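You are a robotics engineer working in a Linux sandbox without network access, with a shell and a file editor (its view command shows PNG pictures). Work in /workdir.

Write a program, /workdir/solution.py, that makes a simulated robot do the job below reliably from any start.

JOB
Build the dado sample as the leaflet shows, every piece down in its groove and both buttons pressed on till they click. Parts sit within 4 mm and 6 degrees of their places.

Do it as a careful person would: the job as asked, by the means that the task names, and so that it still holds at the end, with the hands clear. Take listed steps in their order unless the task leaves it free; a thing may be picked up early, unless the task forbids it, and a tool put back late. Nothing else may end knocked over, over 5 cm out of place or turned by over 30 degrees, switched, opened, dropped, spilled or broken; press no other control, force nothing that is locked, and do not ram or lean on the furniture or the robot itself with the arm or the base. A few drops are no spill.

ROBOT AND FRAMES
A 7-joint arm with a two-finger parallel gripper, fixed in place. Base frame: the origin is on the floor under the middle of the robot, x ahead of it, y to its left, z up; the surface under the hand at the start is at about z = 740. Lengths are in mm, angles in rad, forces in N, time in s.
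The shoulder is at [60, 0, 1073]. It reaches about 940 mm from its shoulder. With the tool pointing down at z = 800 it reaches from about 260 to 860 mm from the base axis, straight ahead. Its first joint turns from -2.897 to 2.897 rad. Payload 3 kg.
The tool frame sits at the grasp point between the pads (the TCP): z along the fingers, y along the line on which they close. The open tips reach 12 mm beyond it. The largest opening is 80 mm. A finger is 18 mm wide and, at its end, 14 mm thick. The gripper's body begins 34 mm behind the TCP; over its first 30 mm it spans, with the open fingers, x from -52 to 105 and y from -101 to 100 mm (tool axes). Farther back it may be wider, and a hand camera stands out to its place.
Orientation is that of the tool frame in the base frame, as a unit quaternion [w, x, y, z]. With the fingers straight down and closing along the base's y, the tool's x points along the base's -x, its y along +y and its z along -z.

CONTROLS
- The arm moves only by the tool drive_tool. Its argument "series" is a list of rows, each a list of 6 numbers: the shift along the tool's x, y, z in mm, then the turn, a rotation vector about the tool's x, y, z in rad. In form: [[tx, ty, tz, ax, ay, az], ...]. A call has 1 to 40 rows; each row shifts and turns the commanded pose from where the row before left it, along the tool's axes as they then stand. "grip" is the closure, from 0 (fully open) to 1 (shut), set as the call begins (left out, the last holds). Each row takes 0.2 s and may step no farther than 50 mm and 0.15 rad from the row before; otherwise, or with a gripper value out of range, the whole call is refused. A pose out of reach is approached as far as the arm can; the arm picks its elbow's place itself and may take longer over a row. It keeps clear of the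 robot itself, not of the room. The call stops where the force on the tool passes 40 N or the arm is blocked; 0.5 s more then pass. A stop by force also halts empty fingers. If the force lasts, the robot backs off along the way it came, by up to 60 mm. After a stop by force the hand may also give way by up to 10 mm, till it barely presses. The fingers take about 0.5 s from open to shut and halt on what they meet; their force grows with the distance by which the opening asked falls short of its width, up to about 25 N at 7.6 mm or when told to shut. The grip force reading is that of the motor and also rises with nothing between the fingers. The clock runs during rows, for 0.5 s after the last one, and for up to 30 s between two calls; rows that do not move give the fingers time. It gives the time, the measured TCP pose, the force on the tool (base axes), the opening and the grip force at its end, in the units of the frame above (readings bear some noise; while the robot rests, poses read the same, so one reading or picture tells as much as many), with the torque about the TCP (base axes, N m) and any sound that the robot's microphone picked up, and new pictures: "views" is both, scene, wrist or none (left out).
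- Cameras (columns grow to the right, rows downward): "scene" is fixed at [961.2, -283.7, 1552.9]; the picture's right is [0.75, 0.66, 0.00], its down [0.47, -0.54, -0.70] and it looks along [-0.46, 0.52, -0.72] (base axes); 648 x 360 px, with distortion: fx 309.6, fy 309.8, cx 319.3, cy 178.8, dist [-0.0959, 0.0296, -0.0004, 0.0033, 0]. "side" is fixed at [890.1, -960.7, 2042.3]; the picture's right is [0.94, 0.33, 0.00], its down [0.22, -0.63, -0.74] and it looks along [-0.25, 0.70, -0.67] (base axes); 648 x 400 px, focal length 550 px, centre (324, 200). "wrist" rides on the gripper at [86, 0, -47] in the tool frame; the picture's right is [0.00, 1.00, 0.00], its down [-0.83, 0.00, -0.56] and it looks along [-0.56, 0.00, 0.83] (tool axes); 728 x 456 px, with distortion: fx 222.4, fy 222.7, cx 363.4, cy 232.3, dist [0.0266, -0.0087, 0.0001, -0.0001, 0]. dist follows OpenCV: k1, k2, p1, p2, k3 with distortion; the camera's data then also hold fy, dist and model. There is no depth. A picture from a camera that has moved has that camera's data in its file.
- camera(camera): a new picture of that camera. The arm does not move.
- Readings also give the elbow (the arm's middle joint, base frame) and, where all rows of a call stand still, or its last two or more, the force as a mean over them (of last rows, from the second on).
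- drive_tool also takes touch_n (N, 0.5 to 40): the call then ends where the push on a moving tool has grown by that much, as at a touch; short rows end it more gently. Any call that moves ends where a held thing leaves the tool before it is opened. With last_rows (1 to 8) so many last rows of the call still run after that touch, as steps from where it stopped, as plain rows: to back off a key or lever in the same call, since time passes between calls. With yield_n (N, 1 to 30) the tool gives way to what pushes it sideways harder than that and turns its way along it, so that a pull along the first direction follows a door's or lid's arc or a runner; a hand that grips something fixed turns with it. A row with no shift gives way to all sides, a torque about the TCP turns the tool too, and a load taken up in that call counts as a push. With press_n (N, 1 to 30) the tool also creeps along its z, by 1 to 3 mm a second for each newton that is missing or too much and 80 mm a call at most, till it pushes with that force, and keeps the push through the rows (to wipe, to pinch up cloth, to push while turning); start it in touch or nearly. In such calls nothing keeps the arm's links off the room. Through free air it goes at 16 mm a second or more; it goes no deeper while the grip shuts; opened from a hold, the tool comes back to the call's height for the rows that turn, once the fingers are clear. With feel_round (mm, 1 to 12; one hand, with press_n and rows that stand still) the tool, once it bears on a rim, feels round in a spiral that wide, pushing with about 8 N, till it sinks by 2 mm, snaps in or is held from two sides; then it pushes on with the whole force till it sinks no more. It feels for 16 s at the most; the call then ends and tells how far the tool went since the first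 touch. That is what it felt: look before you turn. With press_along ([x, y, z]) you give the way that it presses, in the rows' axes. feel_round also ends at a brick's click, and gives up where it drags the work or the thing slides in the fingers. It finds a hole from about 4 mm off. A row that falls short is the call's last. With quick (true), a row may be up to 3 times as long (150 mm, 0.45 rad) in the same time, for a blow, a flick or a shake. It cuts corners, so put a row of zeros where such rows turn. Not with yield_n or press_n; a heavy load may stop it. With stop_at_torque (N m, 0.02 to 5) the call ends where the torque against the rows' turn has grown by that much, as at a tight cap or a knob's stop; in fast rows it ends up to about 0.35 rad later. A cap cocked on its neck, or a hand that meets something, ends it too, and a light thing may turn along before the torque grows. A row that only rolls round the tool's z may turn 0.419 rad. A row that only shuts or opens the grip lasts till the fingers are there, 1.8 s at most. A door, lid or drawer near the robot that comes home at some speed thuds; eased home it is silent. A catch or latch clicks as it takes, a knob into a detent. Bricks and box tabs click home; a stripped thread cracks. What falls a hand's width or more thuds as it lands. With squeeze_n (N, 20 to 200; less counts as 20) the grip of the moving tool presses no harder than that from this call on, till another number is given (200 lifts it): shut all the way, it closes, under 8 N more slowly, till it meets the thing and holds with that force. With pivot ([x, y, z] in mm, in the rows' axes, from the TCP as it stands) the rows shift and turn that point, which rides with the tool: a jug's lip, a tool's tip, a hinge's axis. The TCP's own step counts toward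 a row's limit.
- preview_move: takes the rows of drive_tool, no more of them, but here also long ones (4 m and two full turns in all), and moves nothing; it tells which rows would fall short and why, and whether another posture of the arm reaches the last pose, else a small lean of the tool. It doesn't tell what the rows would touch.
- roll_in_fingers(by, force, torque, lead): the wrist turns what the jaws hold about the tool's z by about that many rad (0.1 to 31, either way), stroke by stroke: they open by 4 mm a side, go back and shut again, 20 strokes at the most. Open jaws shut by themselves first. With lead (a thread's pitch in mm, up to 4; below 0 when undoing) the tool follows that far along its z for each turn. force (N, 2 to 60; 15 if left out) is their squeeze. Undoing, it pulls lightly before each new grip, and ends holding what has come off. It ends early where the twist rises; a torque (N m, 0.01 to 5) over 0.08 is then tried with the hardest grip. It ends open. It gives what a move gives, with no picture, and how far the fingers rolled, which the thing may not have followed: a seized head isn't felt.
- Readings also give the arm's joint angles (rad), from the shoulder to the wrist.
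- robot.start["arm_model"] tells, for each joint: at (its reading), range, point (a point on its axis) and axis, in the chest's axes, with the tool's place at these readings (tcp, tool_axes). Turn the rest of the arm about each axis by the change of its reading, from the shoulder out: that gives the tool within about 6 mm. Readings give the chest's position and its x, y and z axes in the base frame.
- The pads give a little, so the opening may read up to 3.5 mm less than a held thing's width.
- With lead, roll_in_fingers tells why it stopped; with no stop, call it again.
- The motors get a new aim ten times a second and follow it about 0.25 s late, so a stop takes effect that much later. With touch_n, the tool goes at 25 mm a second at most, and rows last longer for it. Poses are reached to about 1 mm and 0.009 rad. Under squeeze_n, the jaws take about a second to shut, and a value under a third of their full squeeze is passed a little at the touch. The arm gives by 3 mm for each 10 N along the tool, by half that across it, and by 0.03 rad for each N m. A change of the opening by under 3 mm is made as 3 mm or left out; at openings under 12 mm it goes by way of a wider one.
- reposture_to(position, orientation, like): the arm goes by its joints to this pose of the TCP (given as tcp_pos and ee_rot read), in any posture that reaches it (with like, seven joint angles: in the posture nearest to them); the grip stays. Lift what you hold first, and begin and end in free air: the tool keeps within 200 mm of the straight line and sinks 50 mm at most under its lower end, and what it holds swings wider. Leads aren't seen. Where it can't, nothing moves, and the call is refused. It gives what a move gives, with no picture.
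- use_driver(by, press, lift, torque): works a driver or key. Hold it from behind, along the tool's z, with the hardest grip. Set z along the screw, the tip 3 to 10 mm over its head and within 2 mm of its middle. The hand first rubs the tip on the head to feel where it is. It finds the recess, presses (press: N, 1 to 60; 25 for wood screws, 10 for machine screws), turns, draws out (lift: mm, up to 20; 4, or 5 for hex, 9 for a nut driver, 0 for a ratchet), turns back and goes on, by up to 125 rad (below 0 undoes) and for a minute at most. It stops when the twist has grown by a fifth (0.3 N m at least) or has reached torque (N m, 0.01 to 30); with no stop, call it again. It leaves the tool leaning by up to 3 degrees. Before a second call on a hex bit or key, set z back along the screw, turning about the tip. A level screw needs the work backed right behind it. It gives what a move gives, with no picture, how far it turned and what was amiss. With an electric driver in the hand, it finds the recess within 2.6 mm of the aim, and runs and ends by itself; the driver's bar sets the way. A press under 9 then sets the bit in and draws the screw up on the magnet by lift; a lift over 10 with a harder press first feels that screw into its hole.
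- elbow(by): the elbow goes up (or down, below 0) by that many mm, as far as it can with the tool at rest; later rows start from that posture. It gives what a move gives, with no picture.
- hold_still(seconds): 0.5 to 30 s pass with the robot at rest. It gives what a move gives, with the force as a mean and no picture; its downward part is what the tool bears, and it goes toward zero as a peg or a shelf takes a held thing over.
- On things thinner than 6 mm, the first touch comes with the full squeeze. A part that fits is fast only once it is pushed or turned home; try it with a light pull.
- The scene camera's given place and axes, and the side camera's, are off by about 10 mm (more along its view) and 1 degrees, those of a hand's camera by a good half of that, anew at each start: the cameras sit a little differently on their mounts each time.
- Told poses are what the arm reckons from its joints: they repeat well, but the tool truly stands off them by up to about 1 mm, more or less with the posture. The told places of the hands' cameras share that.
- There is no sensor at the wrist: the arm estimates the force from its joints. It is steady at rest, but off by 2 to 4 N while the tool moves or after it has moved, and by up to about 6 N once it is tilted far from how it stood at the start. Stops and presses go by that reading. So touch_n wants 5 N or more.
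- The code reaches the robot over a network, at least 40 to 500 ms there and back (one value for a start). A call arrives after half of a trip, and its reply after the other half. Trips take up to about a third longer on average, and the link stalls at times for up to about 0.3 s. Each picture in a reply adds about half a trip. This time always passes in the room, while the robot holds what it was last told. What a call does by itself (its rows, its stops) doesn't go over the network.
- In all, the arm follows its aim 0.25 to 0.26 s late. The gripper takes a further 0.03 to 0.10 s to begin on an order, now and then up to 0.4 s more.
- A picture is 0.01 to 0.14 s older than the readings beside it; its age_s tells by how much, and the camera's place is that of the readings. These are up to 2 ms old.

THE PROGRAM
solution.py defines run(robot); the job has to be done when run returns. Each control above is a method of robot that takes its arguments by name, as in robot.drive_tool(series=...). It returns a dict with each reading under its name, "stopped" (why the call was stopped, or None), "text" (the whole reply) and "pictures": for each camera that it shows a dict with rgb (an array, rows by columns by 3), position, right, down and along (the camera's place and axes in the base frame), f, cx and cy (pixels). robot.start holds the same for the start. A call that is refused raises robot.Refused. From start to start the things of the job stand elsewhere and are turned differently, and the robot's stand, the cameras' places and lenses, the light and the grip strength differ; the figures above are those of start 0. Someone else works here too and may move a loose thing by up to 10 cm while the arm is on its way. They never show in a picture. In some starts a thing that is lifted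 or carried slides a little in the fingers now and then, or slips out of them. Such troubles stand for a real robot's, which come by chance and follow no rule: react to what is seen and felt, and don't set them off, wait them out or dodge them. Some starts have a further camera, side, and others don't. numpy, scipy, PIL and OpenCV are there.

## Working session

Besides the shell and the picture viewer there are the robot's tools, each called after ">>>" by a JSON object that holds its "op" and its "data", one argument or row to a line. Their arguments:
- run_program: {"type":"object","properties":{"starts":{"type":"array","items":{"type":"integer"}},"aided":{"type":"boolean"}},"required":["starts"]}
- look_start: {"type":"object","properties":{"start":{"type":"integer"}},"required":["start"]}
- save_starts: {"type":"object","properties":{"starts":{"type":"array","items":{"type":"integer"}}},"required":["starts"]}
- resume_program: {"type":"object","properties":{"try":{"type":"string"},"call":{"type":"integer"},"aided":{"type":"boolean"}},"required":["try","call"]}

Start 0 reads:
t: 0.0
tcp_pos: [266.9, 381.5, 1035.9]
ee_rot: [0.0, 0.001, 1.0, 0.0]
ft_force: [0.0, 0.0, 0.0]
moment: [0.0, 0.0, 0.0]
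gripper_width: 79.9
gripper_force: 0.1
joint angles: [1.068, -0.3, 0.007, 2.491, 0.002, 0.949, 1.075]
elbow: [53.0, -11.8, 1398.9]
chest position: [0.2, 0.0, 1072.9]
chest axes: [[1.0, -0.0002, 0.0], [0.0002, 1.0, 0.0], [0.0, 0.0, 1.0]]
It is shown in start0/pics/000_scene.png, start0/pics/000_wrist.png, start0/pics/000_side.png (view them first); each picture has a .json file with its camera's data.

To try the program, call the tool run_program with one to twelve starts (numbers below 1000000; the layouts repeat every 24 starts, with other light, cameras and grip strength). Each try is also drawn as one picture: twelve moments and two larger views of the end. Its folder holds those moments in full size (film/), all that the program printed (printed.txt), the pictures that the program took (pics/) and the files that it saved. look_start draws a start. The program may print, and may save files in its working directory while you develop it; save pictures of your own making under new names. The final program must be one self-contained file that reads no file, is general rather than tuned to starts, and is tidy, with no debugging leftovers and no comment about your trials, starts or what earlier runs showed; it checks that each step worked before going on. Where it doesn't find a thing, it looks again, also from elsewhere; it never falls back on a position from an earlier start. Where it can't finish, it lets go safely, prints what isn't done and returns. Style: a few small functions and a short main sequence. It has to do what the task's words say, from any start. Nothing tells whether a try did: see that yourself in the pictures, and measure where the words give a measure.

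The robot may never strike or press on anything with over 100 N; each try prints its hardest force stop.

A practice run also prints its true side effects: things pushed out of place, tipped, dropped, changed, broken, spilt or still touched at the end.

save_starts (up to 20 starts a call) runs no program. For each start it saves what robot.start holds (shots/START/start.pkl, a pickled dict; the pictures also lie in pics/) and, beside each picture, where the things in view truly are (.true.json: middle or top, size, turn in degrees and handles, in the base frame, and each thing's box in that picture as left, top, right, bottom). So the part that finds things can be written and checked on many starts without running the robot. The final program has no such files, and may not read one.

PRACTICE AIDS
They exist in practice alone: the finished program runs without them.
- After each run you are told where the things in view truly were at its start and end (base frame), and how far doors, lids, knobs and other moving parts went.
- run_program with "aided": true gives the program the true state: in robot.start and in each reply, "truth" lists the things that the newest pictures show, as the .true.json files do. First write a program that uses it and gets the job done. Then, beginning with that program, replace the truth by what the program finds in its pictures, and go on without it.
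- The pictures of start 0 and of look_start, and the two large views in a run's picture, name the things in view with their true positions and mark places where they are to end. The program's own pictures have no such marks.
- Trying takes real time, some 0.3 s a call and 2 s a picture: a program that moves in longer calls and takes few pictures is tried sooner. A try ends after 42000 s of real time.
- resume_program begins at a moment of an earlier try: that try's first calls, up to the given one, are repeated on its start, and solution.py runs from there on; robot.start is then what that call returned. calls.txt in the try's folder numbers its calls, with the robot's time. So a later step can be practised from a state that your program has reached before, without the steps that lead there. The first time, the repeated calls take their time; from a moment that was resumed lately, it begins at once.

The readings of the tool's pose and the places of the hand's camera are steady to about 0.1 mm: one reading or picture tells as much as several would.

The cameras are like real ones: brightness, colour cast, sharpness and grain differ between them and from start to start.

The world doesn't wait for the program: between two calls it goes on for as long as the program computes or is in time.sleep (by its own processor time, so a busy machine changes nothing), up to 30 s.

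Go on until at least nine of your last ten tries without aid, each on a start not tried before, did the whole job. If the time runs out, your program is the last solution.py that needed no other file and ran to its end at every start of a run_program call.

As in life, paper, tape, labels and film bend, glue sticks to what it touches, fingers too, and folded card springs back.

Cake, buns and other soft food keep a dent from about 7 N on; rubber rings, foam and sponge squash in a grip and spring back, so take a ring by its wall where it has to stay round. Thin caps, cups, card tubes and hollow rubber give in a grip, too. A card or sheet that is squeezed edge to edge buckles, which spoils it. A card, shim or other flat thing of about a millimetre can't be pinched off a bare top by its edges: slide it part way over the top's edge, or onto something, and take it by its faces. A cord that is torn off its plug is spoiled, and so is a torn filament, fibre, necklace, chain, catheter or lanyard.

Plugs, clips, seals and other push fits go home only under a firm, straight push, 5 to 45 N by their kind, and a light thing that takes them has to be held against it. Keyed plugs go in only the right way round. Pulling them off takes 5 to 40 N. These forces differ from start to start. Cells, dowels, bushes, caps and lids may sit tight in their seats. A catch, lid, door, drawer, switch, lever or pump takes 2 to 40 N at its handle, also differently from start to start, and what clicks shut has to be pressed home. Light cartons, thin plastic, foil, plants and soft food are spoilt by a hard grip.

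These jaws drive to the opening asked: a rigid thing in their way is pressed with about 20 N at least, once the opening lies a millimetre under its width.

```bash
cd /workdir; ls -laR . | head -50; for f in start0/pics/*.json; do echo $f; cat $f; echo; done
```

```text
.:
total 16
drwxr-xr-x  4 agent agent 4096 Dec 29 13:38 .
drwxr-xr-x 22 root  root  4096 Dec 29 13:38 ..
drwxr-xr-x  2 agent agent 4096 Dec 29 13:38 pics
drwxr-xr-x  3 agent agent 4096 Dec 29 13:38 start0

./pics:
total 8
drwxr-xr-x 2 agent agent 4096 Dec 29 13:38 .
drwxr-xr-x 4 agent agent 4096 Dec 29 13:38 ..

./start0:
total 12
drwxr-xr-x 3 agent agent 4096 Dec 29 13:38 .
drwxr-xr-x 4 agent agent 4096 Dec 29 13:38 ..
drwxr-xr-x 2 agent agent 4096 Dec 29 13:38 pics

./start0/pics:
total 1316
drwxr-xr-x 2 agent agent   4096 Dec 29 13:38 .
drwxr-xr-x 3 agent agent   4096 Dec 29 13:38 ..
-rw-r--r-- 1 agent agent    273 Jan  1  1970 000_scene.json
-rw-r--r-- 1 agent agent 373869 Jan  1  1970 000_scene.png
-rw-r--r-- 1 agent agent    193 Jan  1  1970 000_side.json
-rw-r--r-- 1 agent agent 415965 Jan  1  1970 000_side.png
-rw-r--r-- 1 agent agent    271 Jan  1  1970 000_wrist.json
-rw-r--r-- 1 agent agent 531780 Jan  1  1970 000_wrist.png
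start0/pics/000_scene.json
{"position": [961.2, -283.7, 1552.9], "right": [0.7501, 0.6613, 0.0], "down": [0.473, -0.5364, -0.699], "along": [-0.4623, 0.5243, -0.7152], "f": 309.6, "cx": 319.3, "cy": 178.8, "fy": 309.8, "dist": [-0.0959, 0.0296, -0.0004, 0.0033, 0], "model": "radial", "age_s": 0.101}
start0/pics/000_side.json
{"position": [890.1, -960.7, 2042.3], "right": [0.9437, 0.3309, 0.0], "down": [0.2219, -0.6329, -0.7418], "along": [-0.2454, 0.7, -0.6707], "f": 549.5, "cx": 324.0, "cy": 200.0, "age_s": 0.113}
start0/pics/000_wrist.json
{"position": [180.1, 381.0, 1083.8], "right": [0.0034, 1.0, 0.0005], "down": [0.827, -0.0031, 0.5622], "along": [0.5622, -0.0016, -0.827], "f": 222.4, "cx": 363.4, "cy": 232.3, "fy": 222.7, "dist": [0.0266, -0.0087, 0.0001, -0.0001, 0], "model": "radial", "age_s": 0.116}
```

View /workdir/start0/pics/000_scene.png

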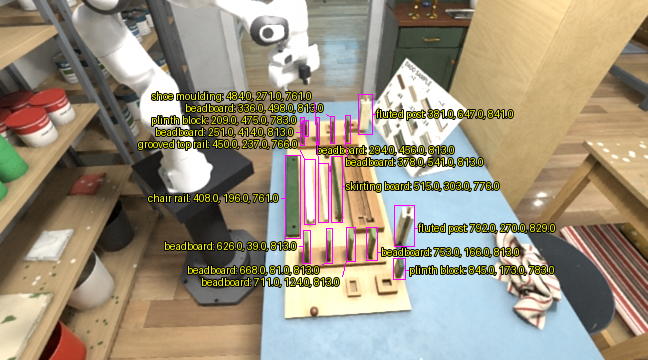

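View /workdir/start0/pics/000_wrist.png

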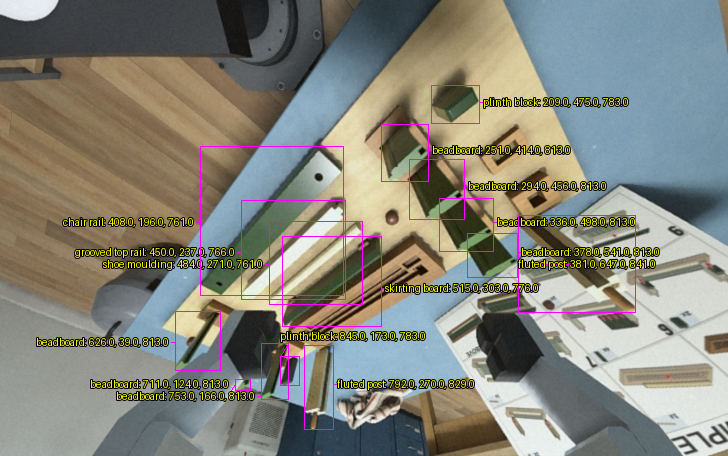

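View /workdir/start0/pics/000_side.png

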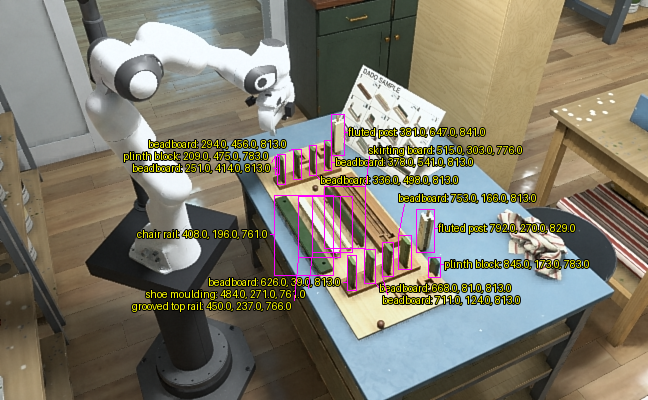

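>>> {"op": "save_starts", "data": {
  "starts": [0,1,2,3,4,5,6,7,8,9,10,11]
}}

```text
shots/0: start.pkl, pics/000_scene.true.json, pics/000_wrist.true.json, pics/000_side.true.json
shots/1: start.pkl, pics/000_scene.true.json, pics/000_wrist.true.json, pics/000_side.true.json
shots/2: start.pkl, pics/000_scene.true.json, pics/000_wrist.true.json, pics/000_side.true.json
shots/3: start.pkl, pics/000_scene.true.json, pics/000_wrist.true.json, pics/000_side.true.json
shots/4: start.pkl, pics/000_scene.true.json, pics/000_wrist.true.json, pics/000_side.true.json
shots/5: start.pkl, pics/000_scene.true.json, pics/000_wrist.true.json, pics/000_side.true.json
shots/6: start.pkl, pics/000_scene.true.json, pics/000_wrist.true.json, pics/000_side.true.json
shots/7: start.pkl, pics/000_scene.true.json, pics/000_wrist.true.json, pics/000_side.true.json
shots/8: start.pkl, pics/000_scene.true.json, pics/000_wrist.true.json, pics/000_side.true.json
shots/9: start.pkl, pics/000_scene.true.json, pics/000_wrist.true.json, pics/000_side.true.json
shots/10: start.pkl, pics/000_scene.true.json, pics/000_wrist.true.json, pics/000_side.true.json
shots/11: start.pkl, pics/000_scene.true.json, pics/000_wrist.true.json, pics/000_side.true.json
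```

```bash
cd /workdir; nproc; free -g; python3 -c "import cv2, scipy, numpy, sys; print(cv2.__version__, scipy.__version__, numpy.__version__, sys.version)"; pip list 2>/dev/null | head -80
```

```text
2
               total        used        free      shared  buff/cache   available
Mem:               3           0           3           0           0           3
Swap:              0           0           0
4.12.0 1.16.1 2.3.5 3.13.15 (main, Aug  5 2026, 12:25:43) [GCC 15.3.0]
```

```bash
cd /workdir; ls shots/0 shots/0/pics; cat shots/0/pics/000_scene.true.json; echo; python3 -c "
import pickle
d=pickle.load(open('shots/0/start.pkl','rb'))
for k,v in d.items():
    if k=='pictures':
        for c,p in v.items(): print(c,{a:(b if a!='rgb' else b.shape) for a,b in p.items()})
    else: print(k,repr(v))
"
```

```text
shots/0:
pics
start.pkl

shots/0/pics:
000_scene.json
000_scene.png
000_scene.true.json
000_side.json
000_side.png
000_side.true.json
000_wrist.json
000_wrist.png
000_wrist.true.json
{"time_s": 0.0, "things": [{"name": "beadboard", "centre": [251.0, 414.0, 813.0], "size": [41.0, 12.0, 122.0], "yaw": -45.0, "tilt": 0, "foot_top_z": [752.0, 874.0], "box": [300, 117, 304, 145]}, {"name": "beadboard", "centre": [294.0, 456.0, 813.0], "size": [41.0, 12.0, 122.0], "yaw": -45.0, "tilt": 0, "foot_top_z": [752.0, 874.0], "box": [316, 117, 319, 144]}, {"name": "beadboard", "centre": [336.0, 498.0, 813.0], "size": [41.0, 12.0, 122.0], "yaw": -45.0, "tilt": 0, "foot_top_z": [752.0, 874.0], "box": [330, 116, 334, 143]}, {"name": "beadboard", "centre": [378.0, 541.0, 813.0], "size": [41.0, 12.0, 122.0], "yaw": -45.0, "tilt": 0, "foot_top_z": [752.0, 874.0], "box": [345, 115, 350, 143]}, {"name": "fluted post", "centre": [381.0, 647.0, 841.0], "size": [36.0, 30.0, 178.0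], "yaw": 50.0, "tilt": 0, "foot_top_z": [752.0, 930.0], "box": [358, 94, 372, 134]}, {"name": "plinth block", "centre": [209.0, 475.0, 783.0], "size": [31.0, 16.0, 62.0], "yaw": 130.0, "tilt": 0, "foot_top_z": [752.0, 814.0], "box": [303, 120, 308, 136]}, {"name": "beadboard", "centre": [626.0, 39.0, 813.0], "size": [41.0, 12.0, 122.0], "yaw": -45.0, "tilt": 0, "foot_top_z": [752.0, 874.0], "box": [303, 230, 310, 263]}, {"name": "beadboard", "centre": [668.0, 81.0, 813.0], "size": [41.0, 12.0, 122.0], "yaw": -45.0, "tilt": 0, "foot_top_z": [752.0, 874.0], "box": [326, 228, 332, 263]}, {"name": "beadboard", "centre": [711.0, 124.0, 813.0], "size": [41.0, 12.0, 122.0], "yaw": -45.0, "tilt": 0, "foot_top_z": [752.0, 874.0], "box": [346, 227, 355, 261]}, {"name": "beadboard", "centre": [753.0, 166.0, 813.0], "size": [41.0, 12.0, 122.0], "yaw": -45.0, "tilt": 0, "foot_top_z": [752.0, 874.0], "box": [366, 227, 377, 260]}, {"name": "fluted post", "centre": [792.0, 270.0, 829.0], "size": [36.0, 30.0, 178.0], "yaw": 122.0, "tilt": 0, "foot_top_z": [740.0, 918.0], "box": [394, 205, 414, 246]}, {"name": "plinth block", "centre": [845.0, 173.0, 783.0], "size": [31.0, 16.0, 62.0], "yaw": 131.0, "tilt": 0, "foot_top_z": [752.0, 814.0], "box": [393, 258, 405, 279]}, {"name": "skirting board", "centre": [515.0, 303.0, 776.0], "size": [272.0, 12.0, 48.0], "yaw": -45.0, "tilt": 0, "foot_top_z": [752.0, 800.0], "box": [331, 156, 342, 222]}, {"name": "shoe moulding", "centre": [484.0, 271.0, 761.0], "size": [266.0, 14.0, 19.0], "yaw": -45.0, "tilt": 0, "foot_top_z": [752.0, 771.0], "box": [318, 163, 328, 222]}, {"name": "grooved top rail", "centre": [450.0, 237.0, 766.0], "size": [290.0, 24.0, 28.0], "yaw": -45.0, "tilt": 0, "foot_top_z": [752.0, 780.0], "box": [304, 159, 315, 224]}, {"name":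 "chair rail", "centre": [408.0, 196.0, 761.0], "size": [370.0, 46.0, 18.0], "yaw": -45.0, "tilt": 0, "foot_top_z": [752.0, 770.0], "box": [285, 155, 300, 238]}]}
stopped None
text 't: 0.0\ntcp_pos: [266.9, 381.5, 1035.9]\nee_rot: [0.0, 0.001, 1.0, 0.0]\nft_force: [0.0, 0.0, 0.0]\nmoment: [0.0, 0.0, 0.0]\ngripper_width: 79.9\ngripper_force: 0.1\njoint angles: [1.068, -0.3, 0.007, 2.491, 0.002, 0.949, 1.075]\nelbow: [53.0, -11.8, 1398.9]\nchest position: [0.2, 0.0, 1072.9]\nchest axes: [[1.0, -0.0002, 0.0], [0.0002, 1.0, 0.0], [0.0, 0.0, 1.0]]'
t 0.0
tcp_pos [266.9, 381.5, 1035.9]
ee_rot [0.0, 0.001, 1.0, 0.0]
ft_force [0.0, 0.0, 0.0]
moment [0.0, 0.0, 0.0]
gripper_width 79.9
gripper_force 0.1
joint angles [1.068, -0.3, 0.007, 2.491, 0.002, 0.949, 1.075]
elbow [53.0, -11.8, 1398.9]
chest position [0.2, 0.0, 1072.9]
chest axes [[1.0, -0.0002, 0.0], [0.0002, 1.0, 0.0], [0.0, 0.0, 1.0]]
scene {'position': array([ 961.2, -283.7, 1552.9]), 'right': array([0.7501, 0.6613, 0.    ]), 'down': array([ 0.473 , -0.5364, -0.699 ]), 'along': array([-0.4623,  0.5243, -0.7152]), 'f': 309.6, 'cx': 319.3, 'cy': 178.8, 'fy': 309.8, 'dist': array([-0.0959,  0.0296, -0.0004,  0.0033,  0.    ]), 'model': 'radial', 'age_s': 0.101, 'rgb': (360, 648, 3)}
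wrist {'position': array([ 180.1,  381. , 1083.8]), 'right': array([3.4e-03, 1.0e+00, 5.0e-04]), 'down': array([ 0.827 , -0.0031,  0.5622]), 'along': array([ 0.5622, -0.0016, -0.827 ]), 'f': 222.4, 'cx': 363.4, 'cy': 232.3, 'fy': 222.7, 'dist': array([ 0.0266, -0.0087,  0.0001, -0.0001,  0.    ]), 'model': 'radial', 'age_s': 0.116, 'rgb': (456, 728, 3)}
side {'position': array([ 890.1, -960.7, 2042.3]), 'right': array([0.9437, 0.3309, 0.    ]), 'down': array([ 0.2219, -0.6329, -0.7418]), 'along': array([-0.2454,  0.7   , -0.6707]), 'f': 549.5, 'cx': 324.0, 'cy': 200.0, 'age_s': 0.113, 'rgb': (400, 648, 3)}
arm_model {'at': [1.06744, -0.2995, 0.00646, 2.49076, 0.00209, 0.94998, 1.0746], 'range': [[-2.86234, 2.86234], [-1.72788, 1.72788], [-2.86234, 2.86234], [0.10472, 3.03687], [-2.86234, 2.86234], [-0.57596, 3.12414], [-3.64774, 2.07694]], 'point': [[60.0, 0.0, 0.0], [60.0, 0.0, 0.0], [15.0, -81.7, 301.9], [52.6, -12.3, 326.3], [224.7, 304.3, 170.1], [224.7, 304.3, 170.1], [266.8, 381.6, 63.1]], 'axis': [[0.0, 0.0, 1.0], [-0.876, 0.4823, 0.0], [-0.1423, -0.2584, 0.9555], [-0.879, 0.4769, -0.0019], [0.389, 0.7146, -0.5815], [-0.8784, 0.478, -0.0001], [0.0003, 0.0002, -1.0]], 'slides': [False, False, False, False, False, False, False], 'tcp': [266.8, 381.6, -36.9], 'tool_axes': [[-1.0, 0.0021, -0.0003], [0.0021, 1.0, 0.0002], [0.0003, 0.0002, -1.0]]}
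```

```bash
cd /workdir; mkdir -p v; python3 -c "
import cv2, numpy as np
for c in ['wrist','scene','side']:
    ims=[cv2.imread(f'shots/{i}/pics/000_{c}.png') for i in range(12)]
    print([i.shape for i in ims])
    for k in range(2):
        s=ims[6*k:6*k+6]
        cv2.imwrite(f'v/m_{c}{k}.png', np.vstack([np.hstack(s[2*j:2*j+2]) for j in range(3)]))
"
```

```text
[(456, 728, 3), (456, 728, 3), (456, 728, 3), (456, 728, 3), (456, 728, 3), (456, 728, 3), (456, 728, 3), (456, 728, 3), (456, 728, 3), (456, 728, 3), (456, 728, 3), (456, 728, 3)]
[(360, 648, 3), (360, 648, 3), (360, 648, 3), (360, 648, 3), (360, 648, 3), (360, 648, 3), (360, 648, 3), (360, 648, 3), (360, 648, 3), (360, 648, 3), (360, 648, 3), (360, 648, 3)]
[(400, 648, 3), (400, 648, 3), (400, 648, 3), (400, 648, 3), (400, 648, 3), (400, 648, 3), (400, 648, 3), (400, 648, 3), (400, 648, 3), (400, 648, 3), (400, 648, 3), (400, 648, 3)]
```

View /workdir/v/m_wrist0.png

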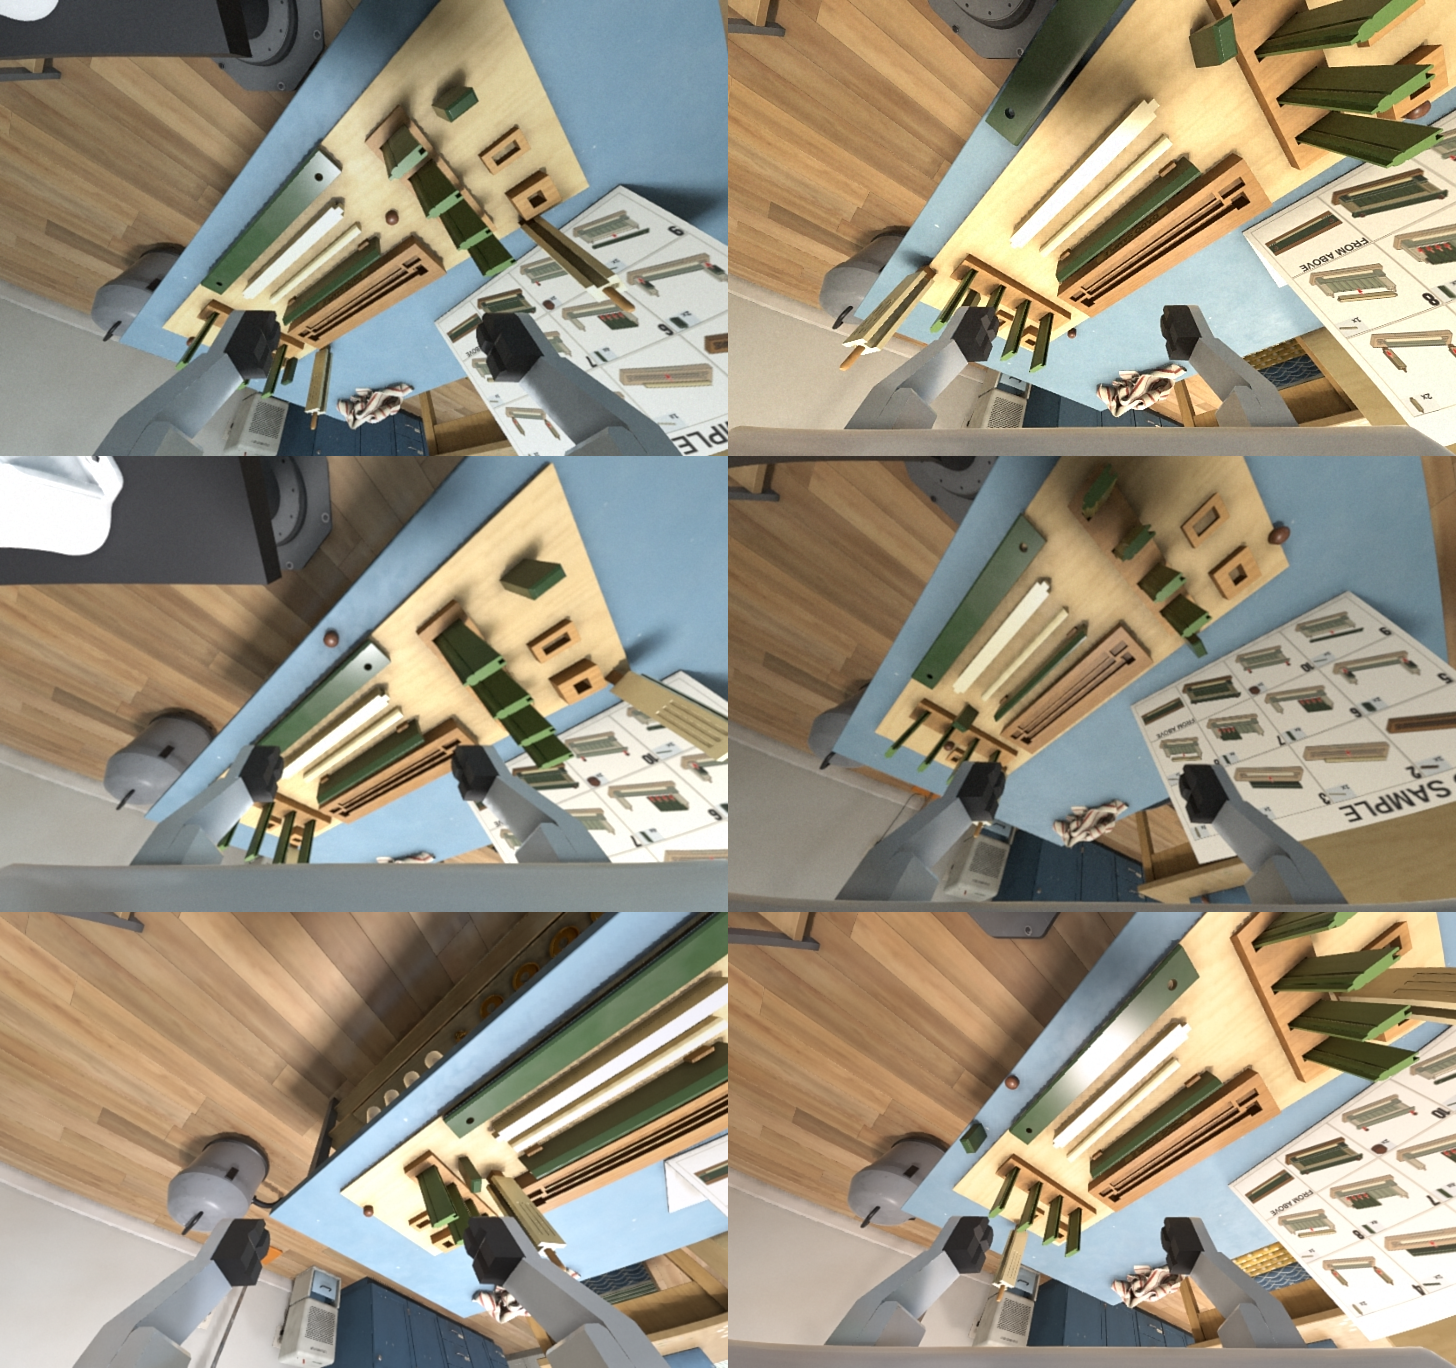

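View /workdir/v/m_scene0.png

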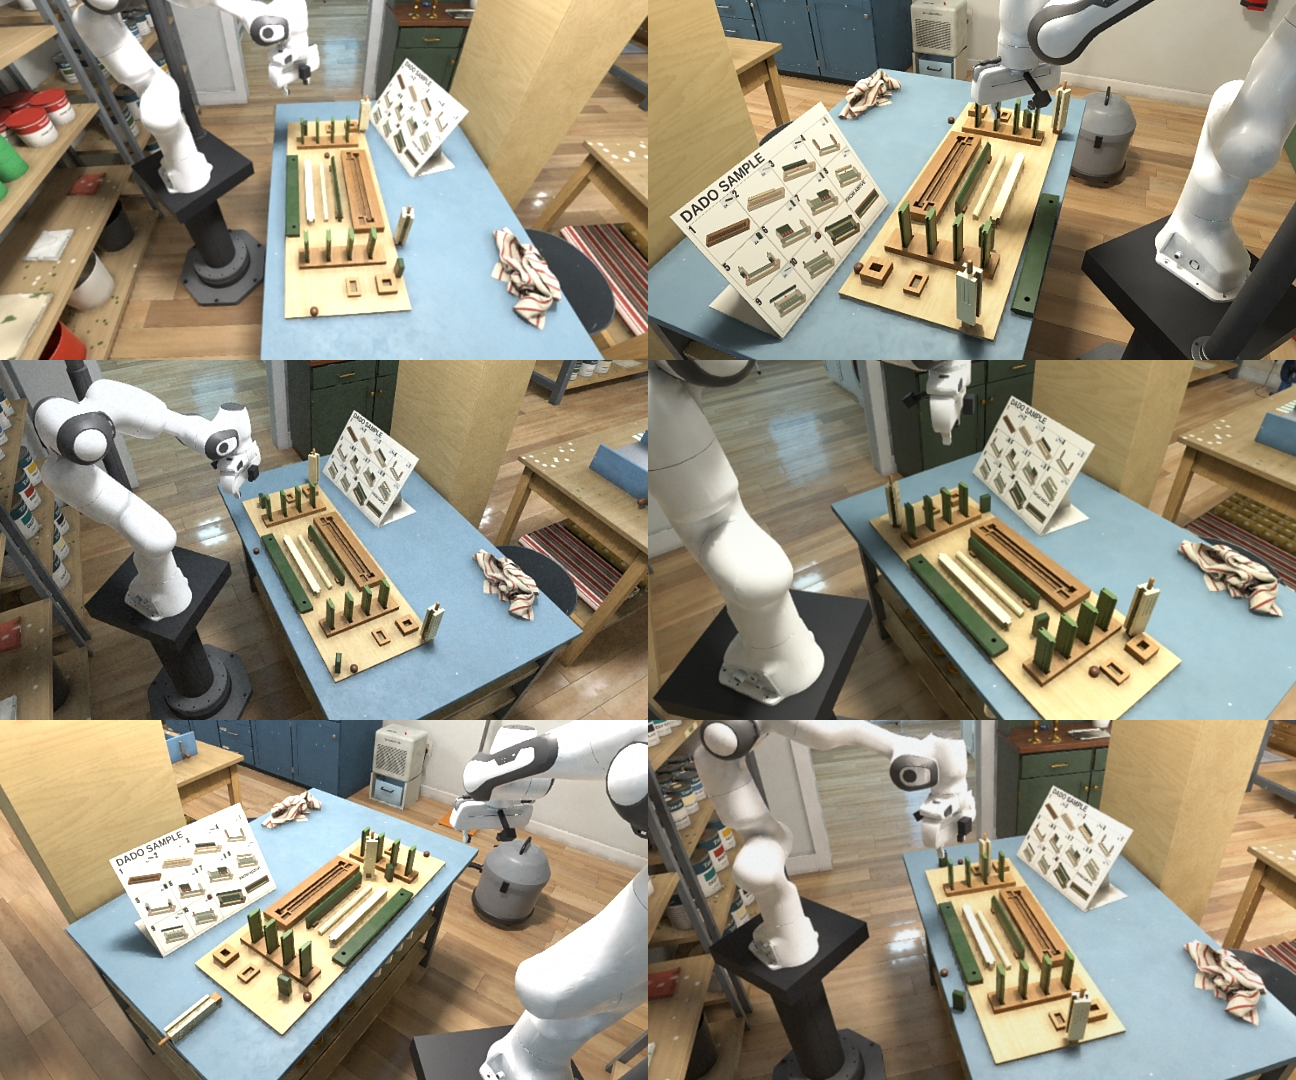

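View /workdir/v/m_scene1.png

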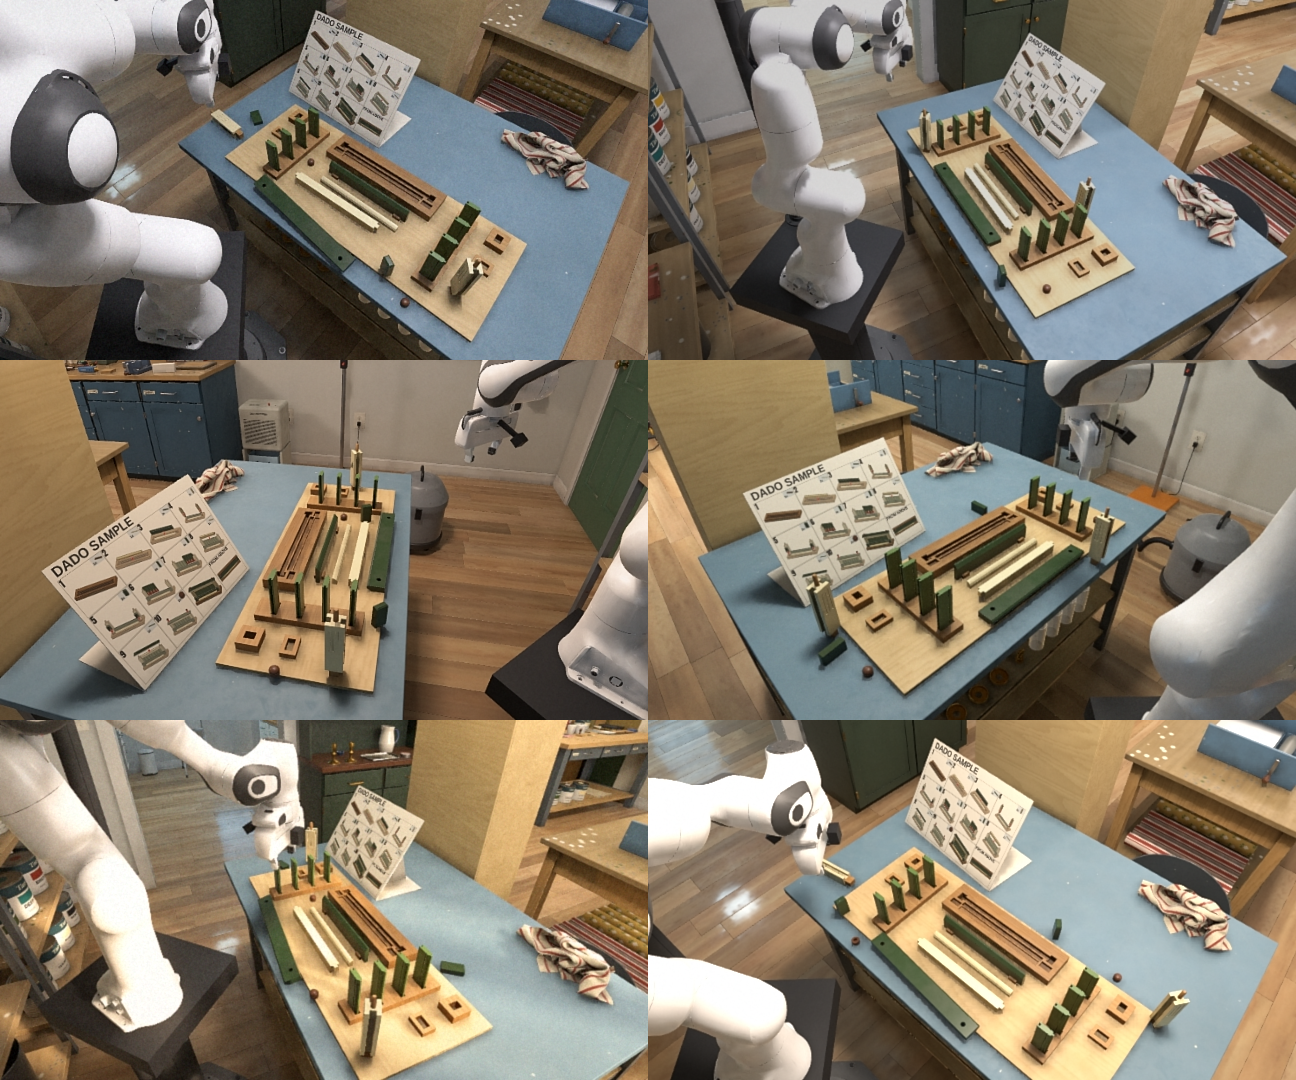

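>>> {"op": "save_starts", "data": {
  "starts": [12,13,14,15,16,17,18,19,20,21,22,23,24,25,28,48]
}}

```text
shots/12: start.pkl, pics/000_scene.true.json, pics/000_wrist.true.json, pics/000_side.true.json
shots/13: start.pkl, pics/000_scene.true.json, pics/000_wrist.true.json, pics/000_side.true.json
shots/14: start.pkl, pics/000_scene.true.json, pics/000_wrist.true.json, pics/000_side.true.json
shots/15: start.pkl, pics/000_scene.true.json, pics/000_wrist.true.json, pics/000_side.true.json
shots/16: start.pkl, pics/000_scene.true.json, pics/000_wrist.true.json, pics/000_side.true.json
shots/17: start.pkl, pics/000_scene.true.json, pics/000_wrist.true.json, pics/000_side.true.json
shots/18: start.pkl, pics/000_scene.true.json, pics/000_wrist.true.json, pics/000_side.true.json
shots/19: start.pkl, pics/000_scene.true.json, pics/000_wrist.true.json, pics/000_side.true.json
shots/20: start.pkl, pics/000_scene.true.json, pics/000_wrist.true.json, pics/000_side.true.json
shots/21: start.pkl, pics/000_scene.true.json, pics/000_wrist.true.json, pics/000_side.true.json
shots/22: start.pkl, pics/000_scene.true.json, pics/000_wrist.true.json, pics/000_side.true.json
shots/23: start.pkl, pics/000_scene.true.json, pics/000_wrist.true.json, pics/000_side.true.json
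shots/24: start.pkl, pics/000_scene.true.json, pics/000_wrist.true.json, pics/000_side.true.json
shots/25: start.pkl, pics/000_scene.true.json, pics/000_wrist.true.json, pics/000_side.true.json
shots/28: start.pkl, pics/000_scene.true.json, pics/000_wrist.true.json, pics/000_side.true.json
shots/48: start.pkl, pics/000_scene.true.json, pics/000_wrist.true.json, pics/000_side.true.json
```

```bash
cd /workdir; cat > tab.py <<'E'
import json,glob,pickle,sys
for s in list(range(26))+[28,48]:
    th={}
    for f in glob.glob(f'shots/{s}/pics/*.true.json'):
        for t in json.load(open(f))['things']:
            th[(t['name'],tuple(t['centre']))]=t
    d=pickle.load(open(f'shots/{s}/start.pkl','rb'))
    print('==',s,d['tcp_pos'],d['chest position'], 'nbead',sum(k[0]=='beadboard' for k in th))
    for k,t in sorted(th.items()):
        if t['name']=='beadboard' and t['tilt']==0: continue
        if t['name'] in('shoe moulding','grooved top rail') and t['tilt']==0: continue
        print('  ',t['name'][:7],[int(x) for x in t['centre']],[int(x) for x in t['size']],t['yaw'],t['tilt'],{a:b for a,b in t.items() if a not in('name','centre','size','yaw','tilt','box','foot_top_z')} or '')
E
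python3 tab.py
```

```text
== 0 [266.9, 381.5, 1035.9] [0.2, 0.0, 1072.9] nbead 8
   chair r [408, 196, 761] [370, 46, 18] -45.0 0 
   fluted  [381, 647, 841] [36, 30, 178] 50.0 0 
   fluted  [792, 270, 829] [36, 30, 178] 122.0 0 
   plinth  [209, 475, 783] [31, 16, 62] 130.0 0 
   plinth  [845, 173, 783] [31, 16, 62] 131.0 0 
   skirtin [515, 303, 776] [272, 12, 48] -45.0 0 
== 1 [384.8, 295.1, 1015.3] [-0.1, 0.1, 1072.8] nbead 8
   chair r [216, 312, 749] [370, 46, 18] 136.0 0 
   fluted  [106, 544, 841] [36, 30, 178] 35.0 0 
   fluted  [592, -12, 841] [36, 30, 178] -70.0 0 
   plinth  [264, 421, 783] [31, 16, 62] -151.0 0 
   plinth  [659, 59, 783] [31, 16, 62] -9.0 0 
   skirtin [479, 338, 776] [272, 12, 48] -45.0 0 
== 2 [194.5, 339.5, 996.4] [-0.1, 0.1, 1073.1] nbead 8
   chair r [373, 231, 761] [370, 46, 18] -45.0 0 
   fluted  [291, 727, 841] [36, 30, 178] 168.0 0 
   fluted  [871, 133, 841] [36, 30, 178] -128.0 0 
   plinth  [150, 519, 783] [31, 16, 62] -43.0 0 
   plinth  [655, -47, 783] [31, 16, 62] 105.0 0 
   skirtin [479, 338, 776] [272, 12, 48] -45.0 0 
== 3 [337.4, 445.5, 1101.8] [-0.1, -0.1, 1072.9] nbead 8
   chair r [373, 231, 761] [370, 46, 18] -45.0 0 
   fluted  [151, 504, 841] [36, 30, 178] 94.0 0 
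   fluted  [791, 200, 841] [36, 30, 178] 27.0 1 
   plinth  [402, 624, 783] [31, 16, 62] -144.0 0 
   plinth  [584, 173, 783] [31, 16, 62] 33.0 0 
   skirtin [479, 338, 776] [272, 12, 48] -45.0 0 
== 4 [542.7, -37.7, 1027.8] [-0.1, 0.1, 1072.8] nbead 8
   chair r [514, 231, 761] [370, 46, 18] -45.0 0 
   fluted  [250, 737, 758] [36, 30, 178] -47.0 90 
   fluted  [753, 207, 841] [36, 30, 178] 82.0 0 
   plinth  [310, 507, 783] [31, 16, 62] 56.0 0 
   plinth  [725, 144, 783] [31, 16, 62] 13.0 0 
   skirtin [621, 338, 776] [272, 12, 48] -45.0 0 
== 5 [467.9, 269.5, 1074.4] [0.0, 0.1, 1073.2] nbead 8
   chair r [479, 266, 761] [370, 46, 18] -45.0 0 
   fluted  [380, 619, 841] [36, 30, 178] -38.0 0 
   fluted  [897, 90, 841] [36, 30, 178] -146.0 0 
   plinth  [195, 628, 771] [31, 16, 62] 73.0 0 
   plinth  [609, 54, 771] [31, 16, 62] 7.0 0 
   skirtin [586, 373, 776] [272, 12, 48] -45.0 0 
== 6 [132.9, 402.5, 1085.8] [-0.0, -0.0, 1073.0] nbead 8
   chair r [323, 230, 758] [370, 46, 18] 129.0 13 
   fluted  [81, 633, 755] [36, 30, 178] -139.0 90 
   fluted  [690, -2, 841] [36, 30, 178] 82.0 0 
   plinth  [184, 661, 748] [31, 16, 62] -163.0 90 
   plinth  [528, 66, 783] [31, 16, 62] -73.0 0 
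   skirtin [515, 303, 776] [272, 12, 48] -45.0 0 
== 7 [18.0, 557.1, 1065.7] [0.3, 0.1, 1072.9] nbead 8
   chair r [302, 373, 761] [370, 46, 18] -45.0 0 
   fluted  [98, 571, 841] [36, 30, 178] 99.0 0 
   fluted  [648, 410, 841] [36, 30, 178] -54.0 0 
   plinth  [41, 711, 783] [31, 16, 62] -23.0 0 
   plinth  [481, 134, 771] [31, 16, 62] -61.0 0 
   skirtin [409, 479, 776] [272, 12, 48] -45.0 0 
== 8 [515.6, -98.6, 1032.0] [0.0, -0.1, 1073.0] nbead 8
   chair r [614, 129, 761] [370, 46, 18] 134.0 0 
   fluted  [344, 486, 841] [36, 30, 178] 46.0 0 
   fluted  [959, -37, 841] [36, 30, 178] 161.0 0 
   plinth  [396, 327, 783] [31, 16, 62] 87.0 0 
   plinth  [762, 71, 783] [31, 16, 62] -106.0 0 
   skirtin [692, 267, 776] [272, 12, 48] -45.0 0 
== 9 [166.0, -486.1, 1062.7] [0.1, 0.0, 1072.8] nbead 8
   chair r [231, -443, 761] [370, 46, 18] -135.0 0 
   fluted  [55, -543, 829] [36, 30, 178] -45.0 0 
   fluted  [706, -274, 829] [36, 30, 178] 65.0 0 
   plinth  [373, -799, 755] [31, 16, 62] -22.0 90 
   plinth  [685, -216, 755] [31, 16, 62] -140.0 90 
   skirtin [338, -550, 776] [272, 12, 48] -135.0 0 
== 10 [253.1, 362.8, 995.8] [-0.0, -0.1, 1073.1] nbead 8
   chair r [235, 324, 758] [370, 46, 18] -51.0 17 
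   fluted  [168, 759, 841] [36, 30, 178] 6.0 0 
   fluted  [576, 53, 841] [36, 30, 178] -76.0 0 
   plinth  [54, 725, 748] [31, 16, 62] 61.0 90 
   plinth  [724, 375, 748] [31, 16, 62] 95.0 90 
   skirtin [409, 409, 776] [272, 12, 48] -45.0 0 
== 11 [179.8, 377.3, 1035.3] [0.1, 0.2, 1073.1] nbead 8
   chair r [391, 186, 761] [370, 46, 18] 131.0 0 
   fluted  [103, 581, 758] [36, 30, 178] -43.0 90 
   fluted  [963, 51, 829] [36, 30, 178] 7.0 0 
   plinth  [163, 422, 783] [31, 16, 62] -139.0 0 
   plinth  [760, 324, 771] [31, 16, 62] 81.0 0 
   skirtin [550, 267, 776] [272, 12, 48] -45.0 0 
== 12 [405.7, -44.3, 1014.0] [-0.0, -0.1, 1072.9] nbead 8
   chair r [514, 160, 761] [370, 46, 18] -45.0 0 
   fluted  [199, 606, 755] [36, 30, 178] 62.0 90 
   fluted  [899, 72, 841] [36, 30, 178] -35.0 1 
   plinth  [415, 559, 783] [31, 16, 62] 127.0 0 
   plinth  [753, 107, 783] [31, 16, 62] -26.0 0 
   skirtin [621, 267, 776] [272, 12, 48] -45.0 0 
== 13 [439.9, 56.0, 998.1] [-0.1, -0.2, 1073.0] nbead 8
   chair r [427, 128, 755] [370, 46, 18] -45.0 32 
   fluted  [194, 502, 841] [36, 30, 178] 178.0 0 
   fluted  [892, 145, 841] [36, 30, 178] 89.0 0 
   plinth  [296, 324, 783] [31, 16, 62] -145.0 0 
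   plinth  [944, 26, 771] [31, 16, 62] -79.0 0 
   skirtin [550, 267, 776] [272, 12, 48] -45.0 0 
== 14 [253.0, 478.5, 1035.3] [-0.0, 0.1, 1072.9] nbead 8
   chair r [498, 60, 759] [370, 46, 18] 130.0 15 
   fluted  [252, 662, 755] [36, 30, 178] -120.0 90 
   fluted  [853, -144, 829] [36, 30, 178] 94.0 0 
   plinth  [484, 535, 783] [31, 16, 62] -92.0 0 
   plinth  [851, 40, 783] [31, 16, 62] 148.0 0 
   skirtin [585, 232, 776] [272, 12, 48] -45.0 0 
== 15 [179.4, 411.8, 1045.3] [0.1, -0.1, 1073.0] nbead 8
   chair r [443, 302, 761] [370, 46, 18] -45.0 0 
   fluted  [213, 701, 829] [36, 30, 178] -108.0 0 
   fluted  [891, 100, 829] [36, 30, 178] 33.0 0 
   plinth  [497, 660, 783] [31, 16, 62] 170.0 0 
   plinth  [941, 163, 771] [31, 16, 62] -4.0 0 
   skirtin [550, 409, 776] [272, 12, 48] -45.0 0 
== 16 [110.6, 446.5, 1096.4] [0.1, 0.1, 1073.1] nbead 8
   chair r [373, 231, 761] [370, 46, 18] -45.0 0 
   fluted  [307, 716, 841] [36, 30, 178] 53.0 0 
   fluted  [873, 323, 758] [36, 30, 178] -41.0 90 
   plinth  [141, 490, 783] [31, 16, 62] 90.0 0 
   plinth  [764, 121, 783] [31, 16, 62] -91.0 0 
   skirtin [479, 338, 776] [272, 12, 48] -45.0 0 
== 17 [411.5, 14.2, 1029.5] [0.3, 0.0, 1072.9] nbead 8
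   chair r [527, -150, 761] [370, 46, 18] -90.0 0 
   fluted  [563, -702, 758] [36, 30, 178] 18.0 90 
   fluted  [642, 248, 841] [36, 30, 178] 37.0 0 
   plinth  [523, -526, 783] [31, 16, 62] 139.0 0 
   plinth  [787, 265, 783] [31, 16, 62] -103.0 0 
   skirtin [678, -150, 776] [272, 12, 48] -90.0 0 
== 18 [417.4, 124.8, 1063.6] [0.2, 0.0, 1073.1] nbead 8
   chair r [443, 302, 761] [370, 46, 18] -45.0 0 
   fluted  [194, 698, 829] [36, 30, 178] 164.0 0 
   fluted  [818, 91, 841] [36, 30, 178] -133.0 0 
   plinth  [290, 718, 783] [31, 16, 62] 19.0 0 
   plinth  [670, 264, 783] [31, 16, 62] -25.0 0 
   skirtin [550, 409, 776] [272, 12, 48] -45.0 0 
== 19 [418.5, 90.0, 1101.7] [0.0, 0.1, 1073.0] nbead 8
   chair r [503, 133, 760] [370, 46, 18] -38.0 17 
   fluted  [166, 607, 841] [36, 30, 178] 75.0 0 
   fluted  [636, 202, 841] [36, 30, 178] -107.0 0 
   plinth  [138, 525, 783] [31, 16, 62] -21.0 0 
   plinth  [773, 368, 771] [31, 16, 62] 59.0 0 
   skirtin [515, 373, 776] [272, 12, 48] -45.0 0 
== 20 [348.8, 337.2, 1073.3] [-0.0, 0.0, 1073.0] nbead 8
   chair r [319, 266, 761] [370, 46, 18] 131.0 0 
   fluted  [52, 581, 841] [36, 30, 178] -45.0 0 
   fluted  [647, 455, 829] [36, 30, 178] 98.0 0 
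   plinth  [199, 456, 783] [31, 16, 62] -26.0 0 
   plinth  [553, 64, 783] [31, 16, 62] -4.0 0 
   skirtin [409, 409, 776] [272, 12, 48] -45.0 0 
== 21 [400.1, -37.2, 1049.1] [-0.0, 0.0, 1072.8] nbead 8
   chair r [479, 196, 761] [370, 46, 18] -45.0 0 
   fluted  [242, 710, 755] [36, 30, 178] 27.0 90 
   fluted  [777, -66, 841] [36, 30, 178] 178.0 0 
   plinth  [265, 423, 783] [31, 16, 62] 109.0 0 
   plinth  [801, 77, 783] [31, 16, 62] 38.0 0 
   skirtin [586, 303, 776] [272, 12, 48] -45.0 0 
== 22 [474.8, 100.4, 1021.6] [-0.1, 0.1, 1072.9] nbead 8
   chair r [514, 161, 761] [370, 46, 18] -45.0 0 
   fluted  [245, 416, 841] [36, 30, 178] -19.0 0 
   fluted  [808, 327, 829] [36, 30, 178] -62.0 0 
   plinth  [272, 462, 783] [31, 16, 62] 124.0 0 
   plinth  [883, -118, 771] [31, 16, 62] 166.0 0 
   skirtin [621, 267, 776] [272, 12, 48] -45.0 0 
== 23 [529.0, -41.3, 1024.2] [-0.1, 0.1, 1072.7] nbead 8
   chair r [443, 231, 761] [370, 46, 18] -45.0 0 
   fluted  [285, 640, 841] [36, 30, 178] -111.0 0 
   fluted  [854, 249, 841] [36, 30, 178] 32.0 0 
   plinth  [257, 493, 783] [31, 16, 62] -30.0 0 
   plinth  [730, 18, 783] [31, 16, 62] -176.0 0 
   skirtin [550, 338, 776] [272, 12, 48] -45.0 0 
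== 24 [369.9, 184.2, 1102.5] [0.1, 0.1, 1073.1] nbead 8
   chair r [408, 196, 761] [370, 46, 18] -45.0 0 
   fluted  [381, 647, 841] [36, 30, 178] 50.0 0 
   fluted  [792, 270, 829] [36, 30, 178] 122.0 0 
   plinth  [209, 475, 783] [31, 16, 62] 130.0 0 
   plinth  [845, 173, 783] [31, 16, 62] 131.0 0 
   skirtin [515, 303, 776] [272, 12, 48] -45.0 0 
== 25 [198.4, 486.5, 1024.2] [0.0, -0.0, 1073.0] nbead 8
   chair r [216, 312, 749] [370, 46, 18] 136.0 0 
   fluted  [106, 544, 841] [36, 30, 178] 35.0 0 
   fluted  [592, -12, 841] [36, 30, 178] -70.0 0 
   plinth  [264, 421, 783] [31, 16, 62] -151.0 0 
   plinth  [659, 59, 783] [31, 16, 62] -9.0 0 
   skirtin [479, 338, 776] [272, 12, 48] -45.0 0 
== 28 [309.9, 373.4, 1098.1] [0.0, -0.0, 1073.1] nbead 8
   chair r [514, 231, 761] [370, 46, 18] -45.0 0 
   fluted  [250, 737, 758] [36, 30, 178] -47.0 90 
   fluted  [753, 207, 841] [36, 30, 178] 82.0 0 
   plinth  [310, 507, 783] [31, 16, 62] 56.0 0 
   plinth  [725, 144, 783] [31, 16, 62] 13.0 0 
   skirtin [621, 338, 776] [272, 12, 48] -45.0 0 
== 48 [360.0, 137.3, 1086.4] [0.1, 0.0, 1072.8] nbead 8
   chair r [408, 196, 761] [370, 46, 18] -45.0 0 
   fluted  [381, 647, 841] [36, 30, 178] 50.0 0 
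   fluted  [792, 270, 829] [36, 30, 178] 122.0 0 
   plinth  [209, 475, 783] [31, 16, 62] 130.0 0 
   plinth  [845, 173, 783] [31, 16, 62] 131.0 0 
   skirtin [515, 303, 776] [272, 12, 48] -45.0 0 
```

```bash
cd /workdir; python3 -c "
import cv2, numpy as np
for c in ['scene']:
    ims=[cv2.imread(f'shots/{i}/pics/000_{c}.png') for i in range(12,24)]
    for k in range(2):
        s=ims[6*k:6*k+6]
        cv2.imwrite(f'v/m_{c}{k+2}.png', np.vstack([np.hstack(s[2*j:2*j+2]) for j in range(3)]))
"
```

```text
(no output)
```

>>> {"op": "look_start", "data": {
  "start": 4
}}

```text
t: 0.0
tcp_pos: [542.7, -37.7, 1027.8]
ee_rot: [0.0, 0.0, 1.0, 0.0]
ft_force: [0.0, 0.0, -0.1]
moment: [0.0, 0.01, -0.01]
gripper_width: 80.0
gripper_force: 0.1
joint angles: [0.082, -0.14, -0.155, 2.346, -0.028, 0.934, -0.058]
elbow: [97.9, -10.1, 1396.9]
chest position: [-0.1, 0.1, 1072.8]
chest axes: [[1.0, 0.0, 0.0], [0.0, 1.0, 0.0], [0.0, 0.0, 1.0]]
pictures: runs/003_start4/pics/000_scene.png, runs/003_start4/pics/000_wrist.png, runs/003_start4/pics/000_side.png
```

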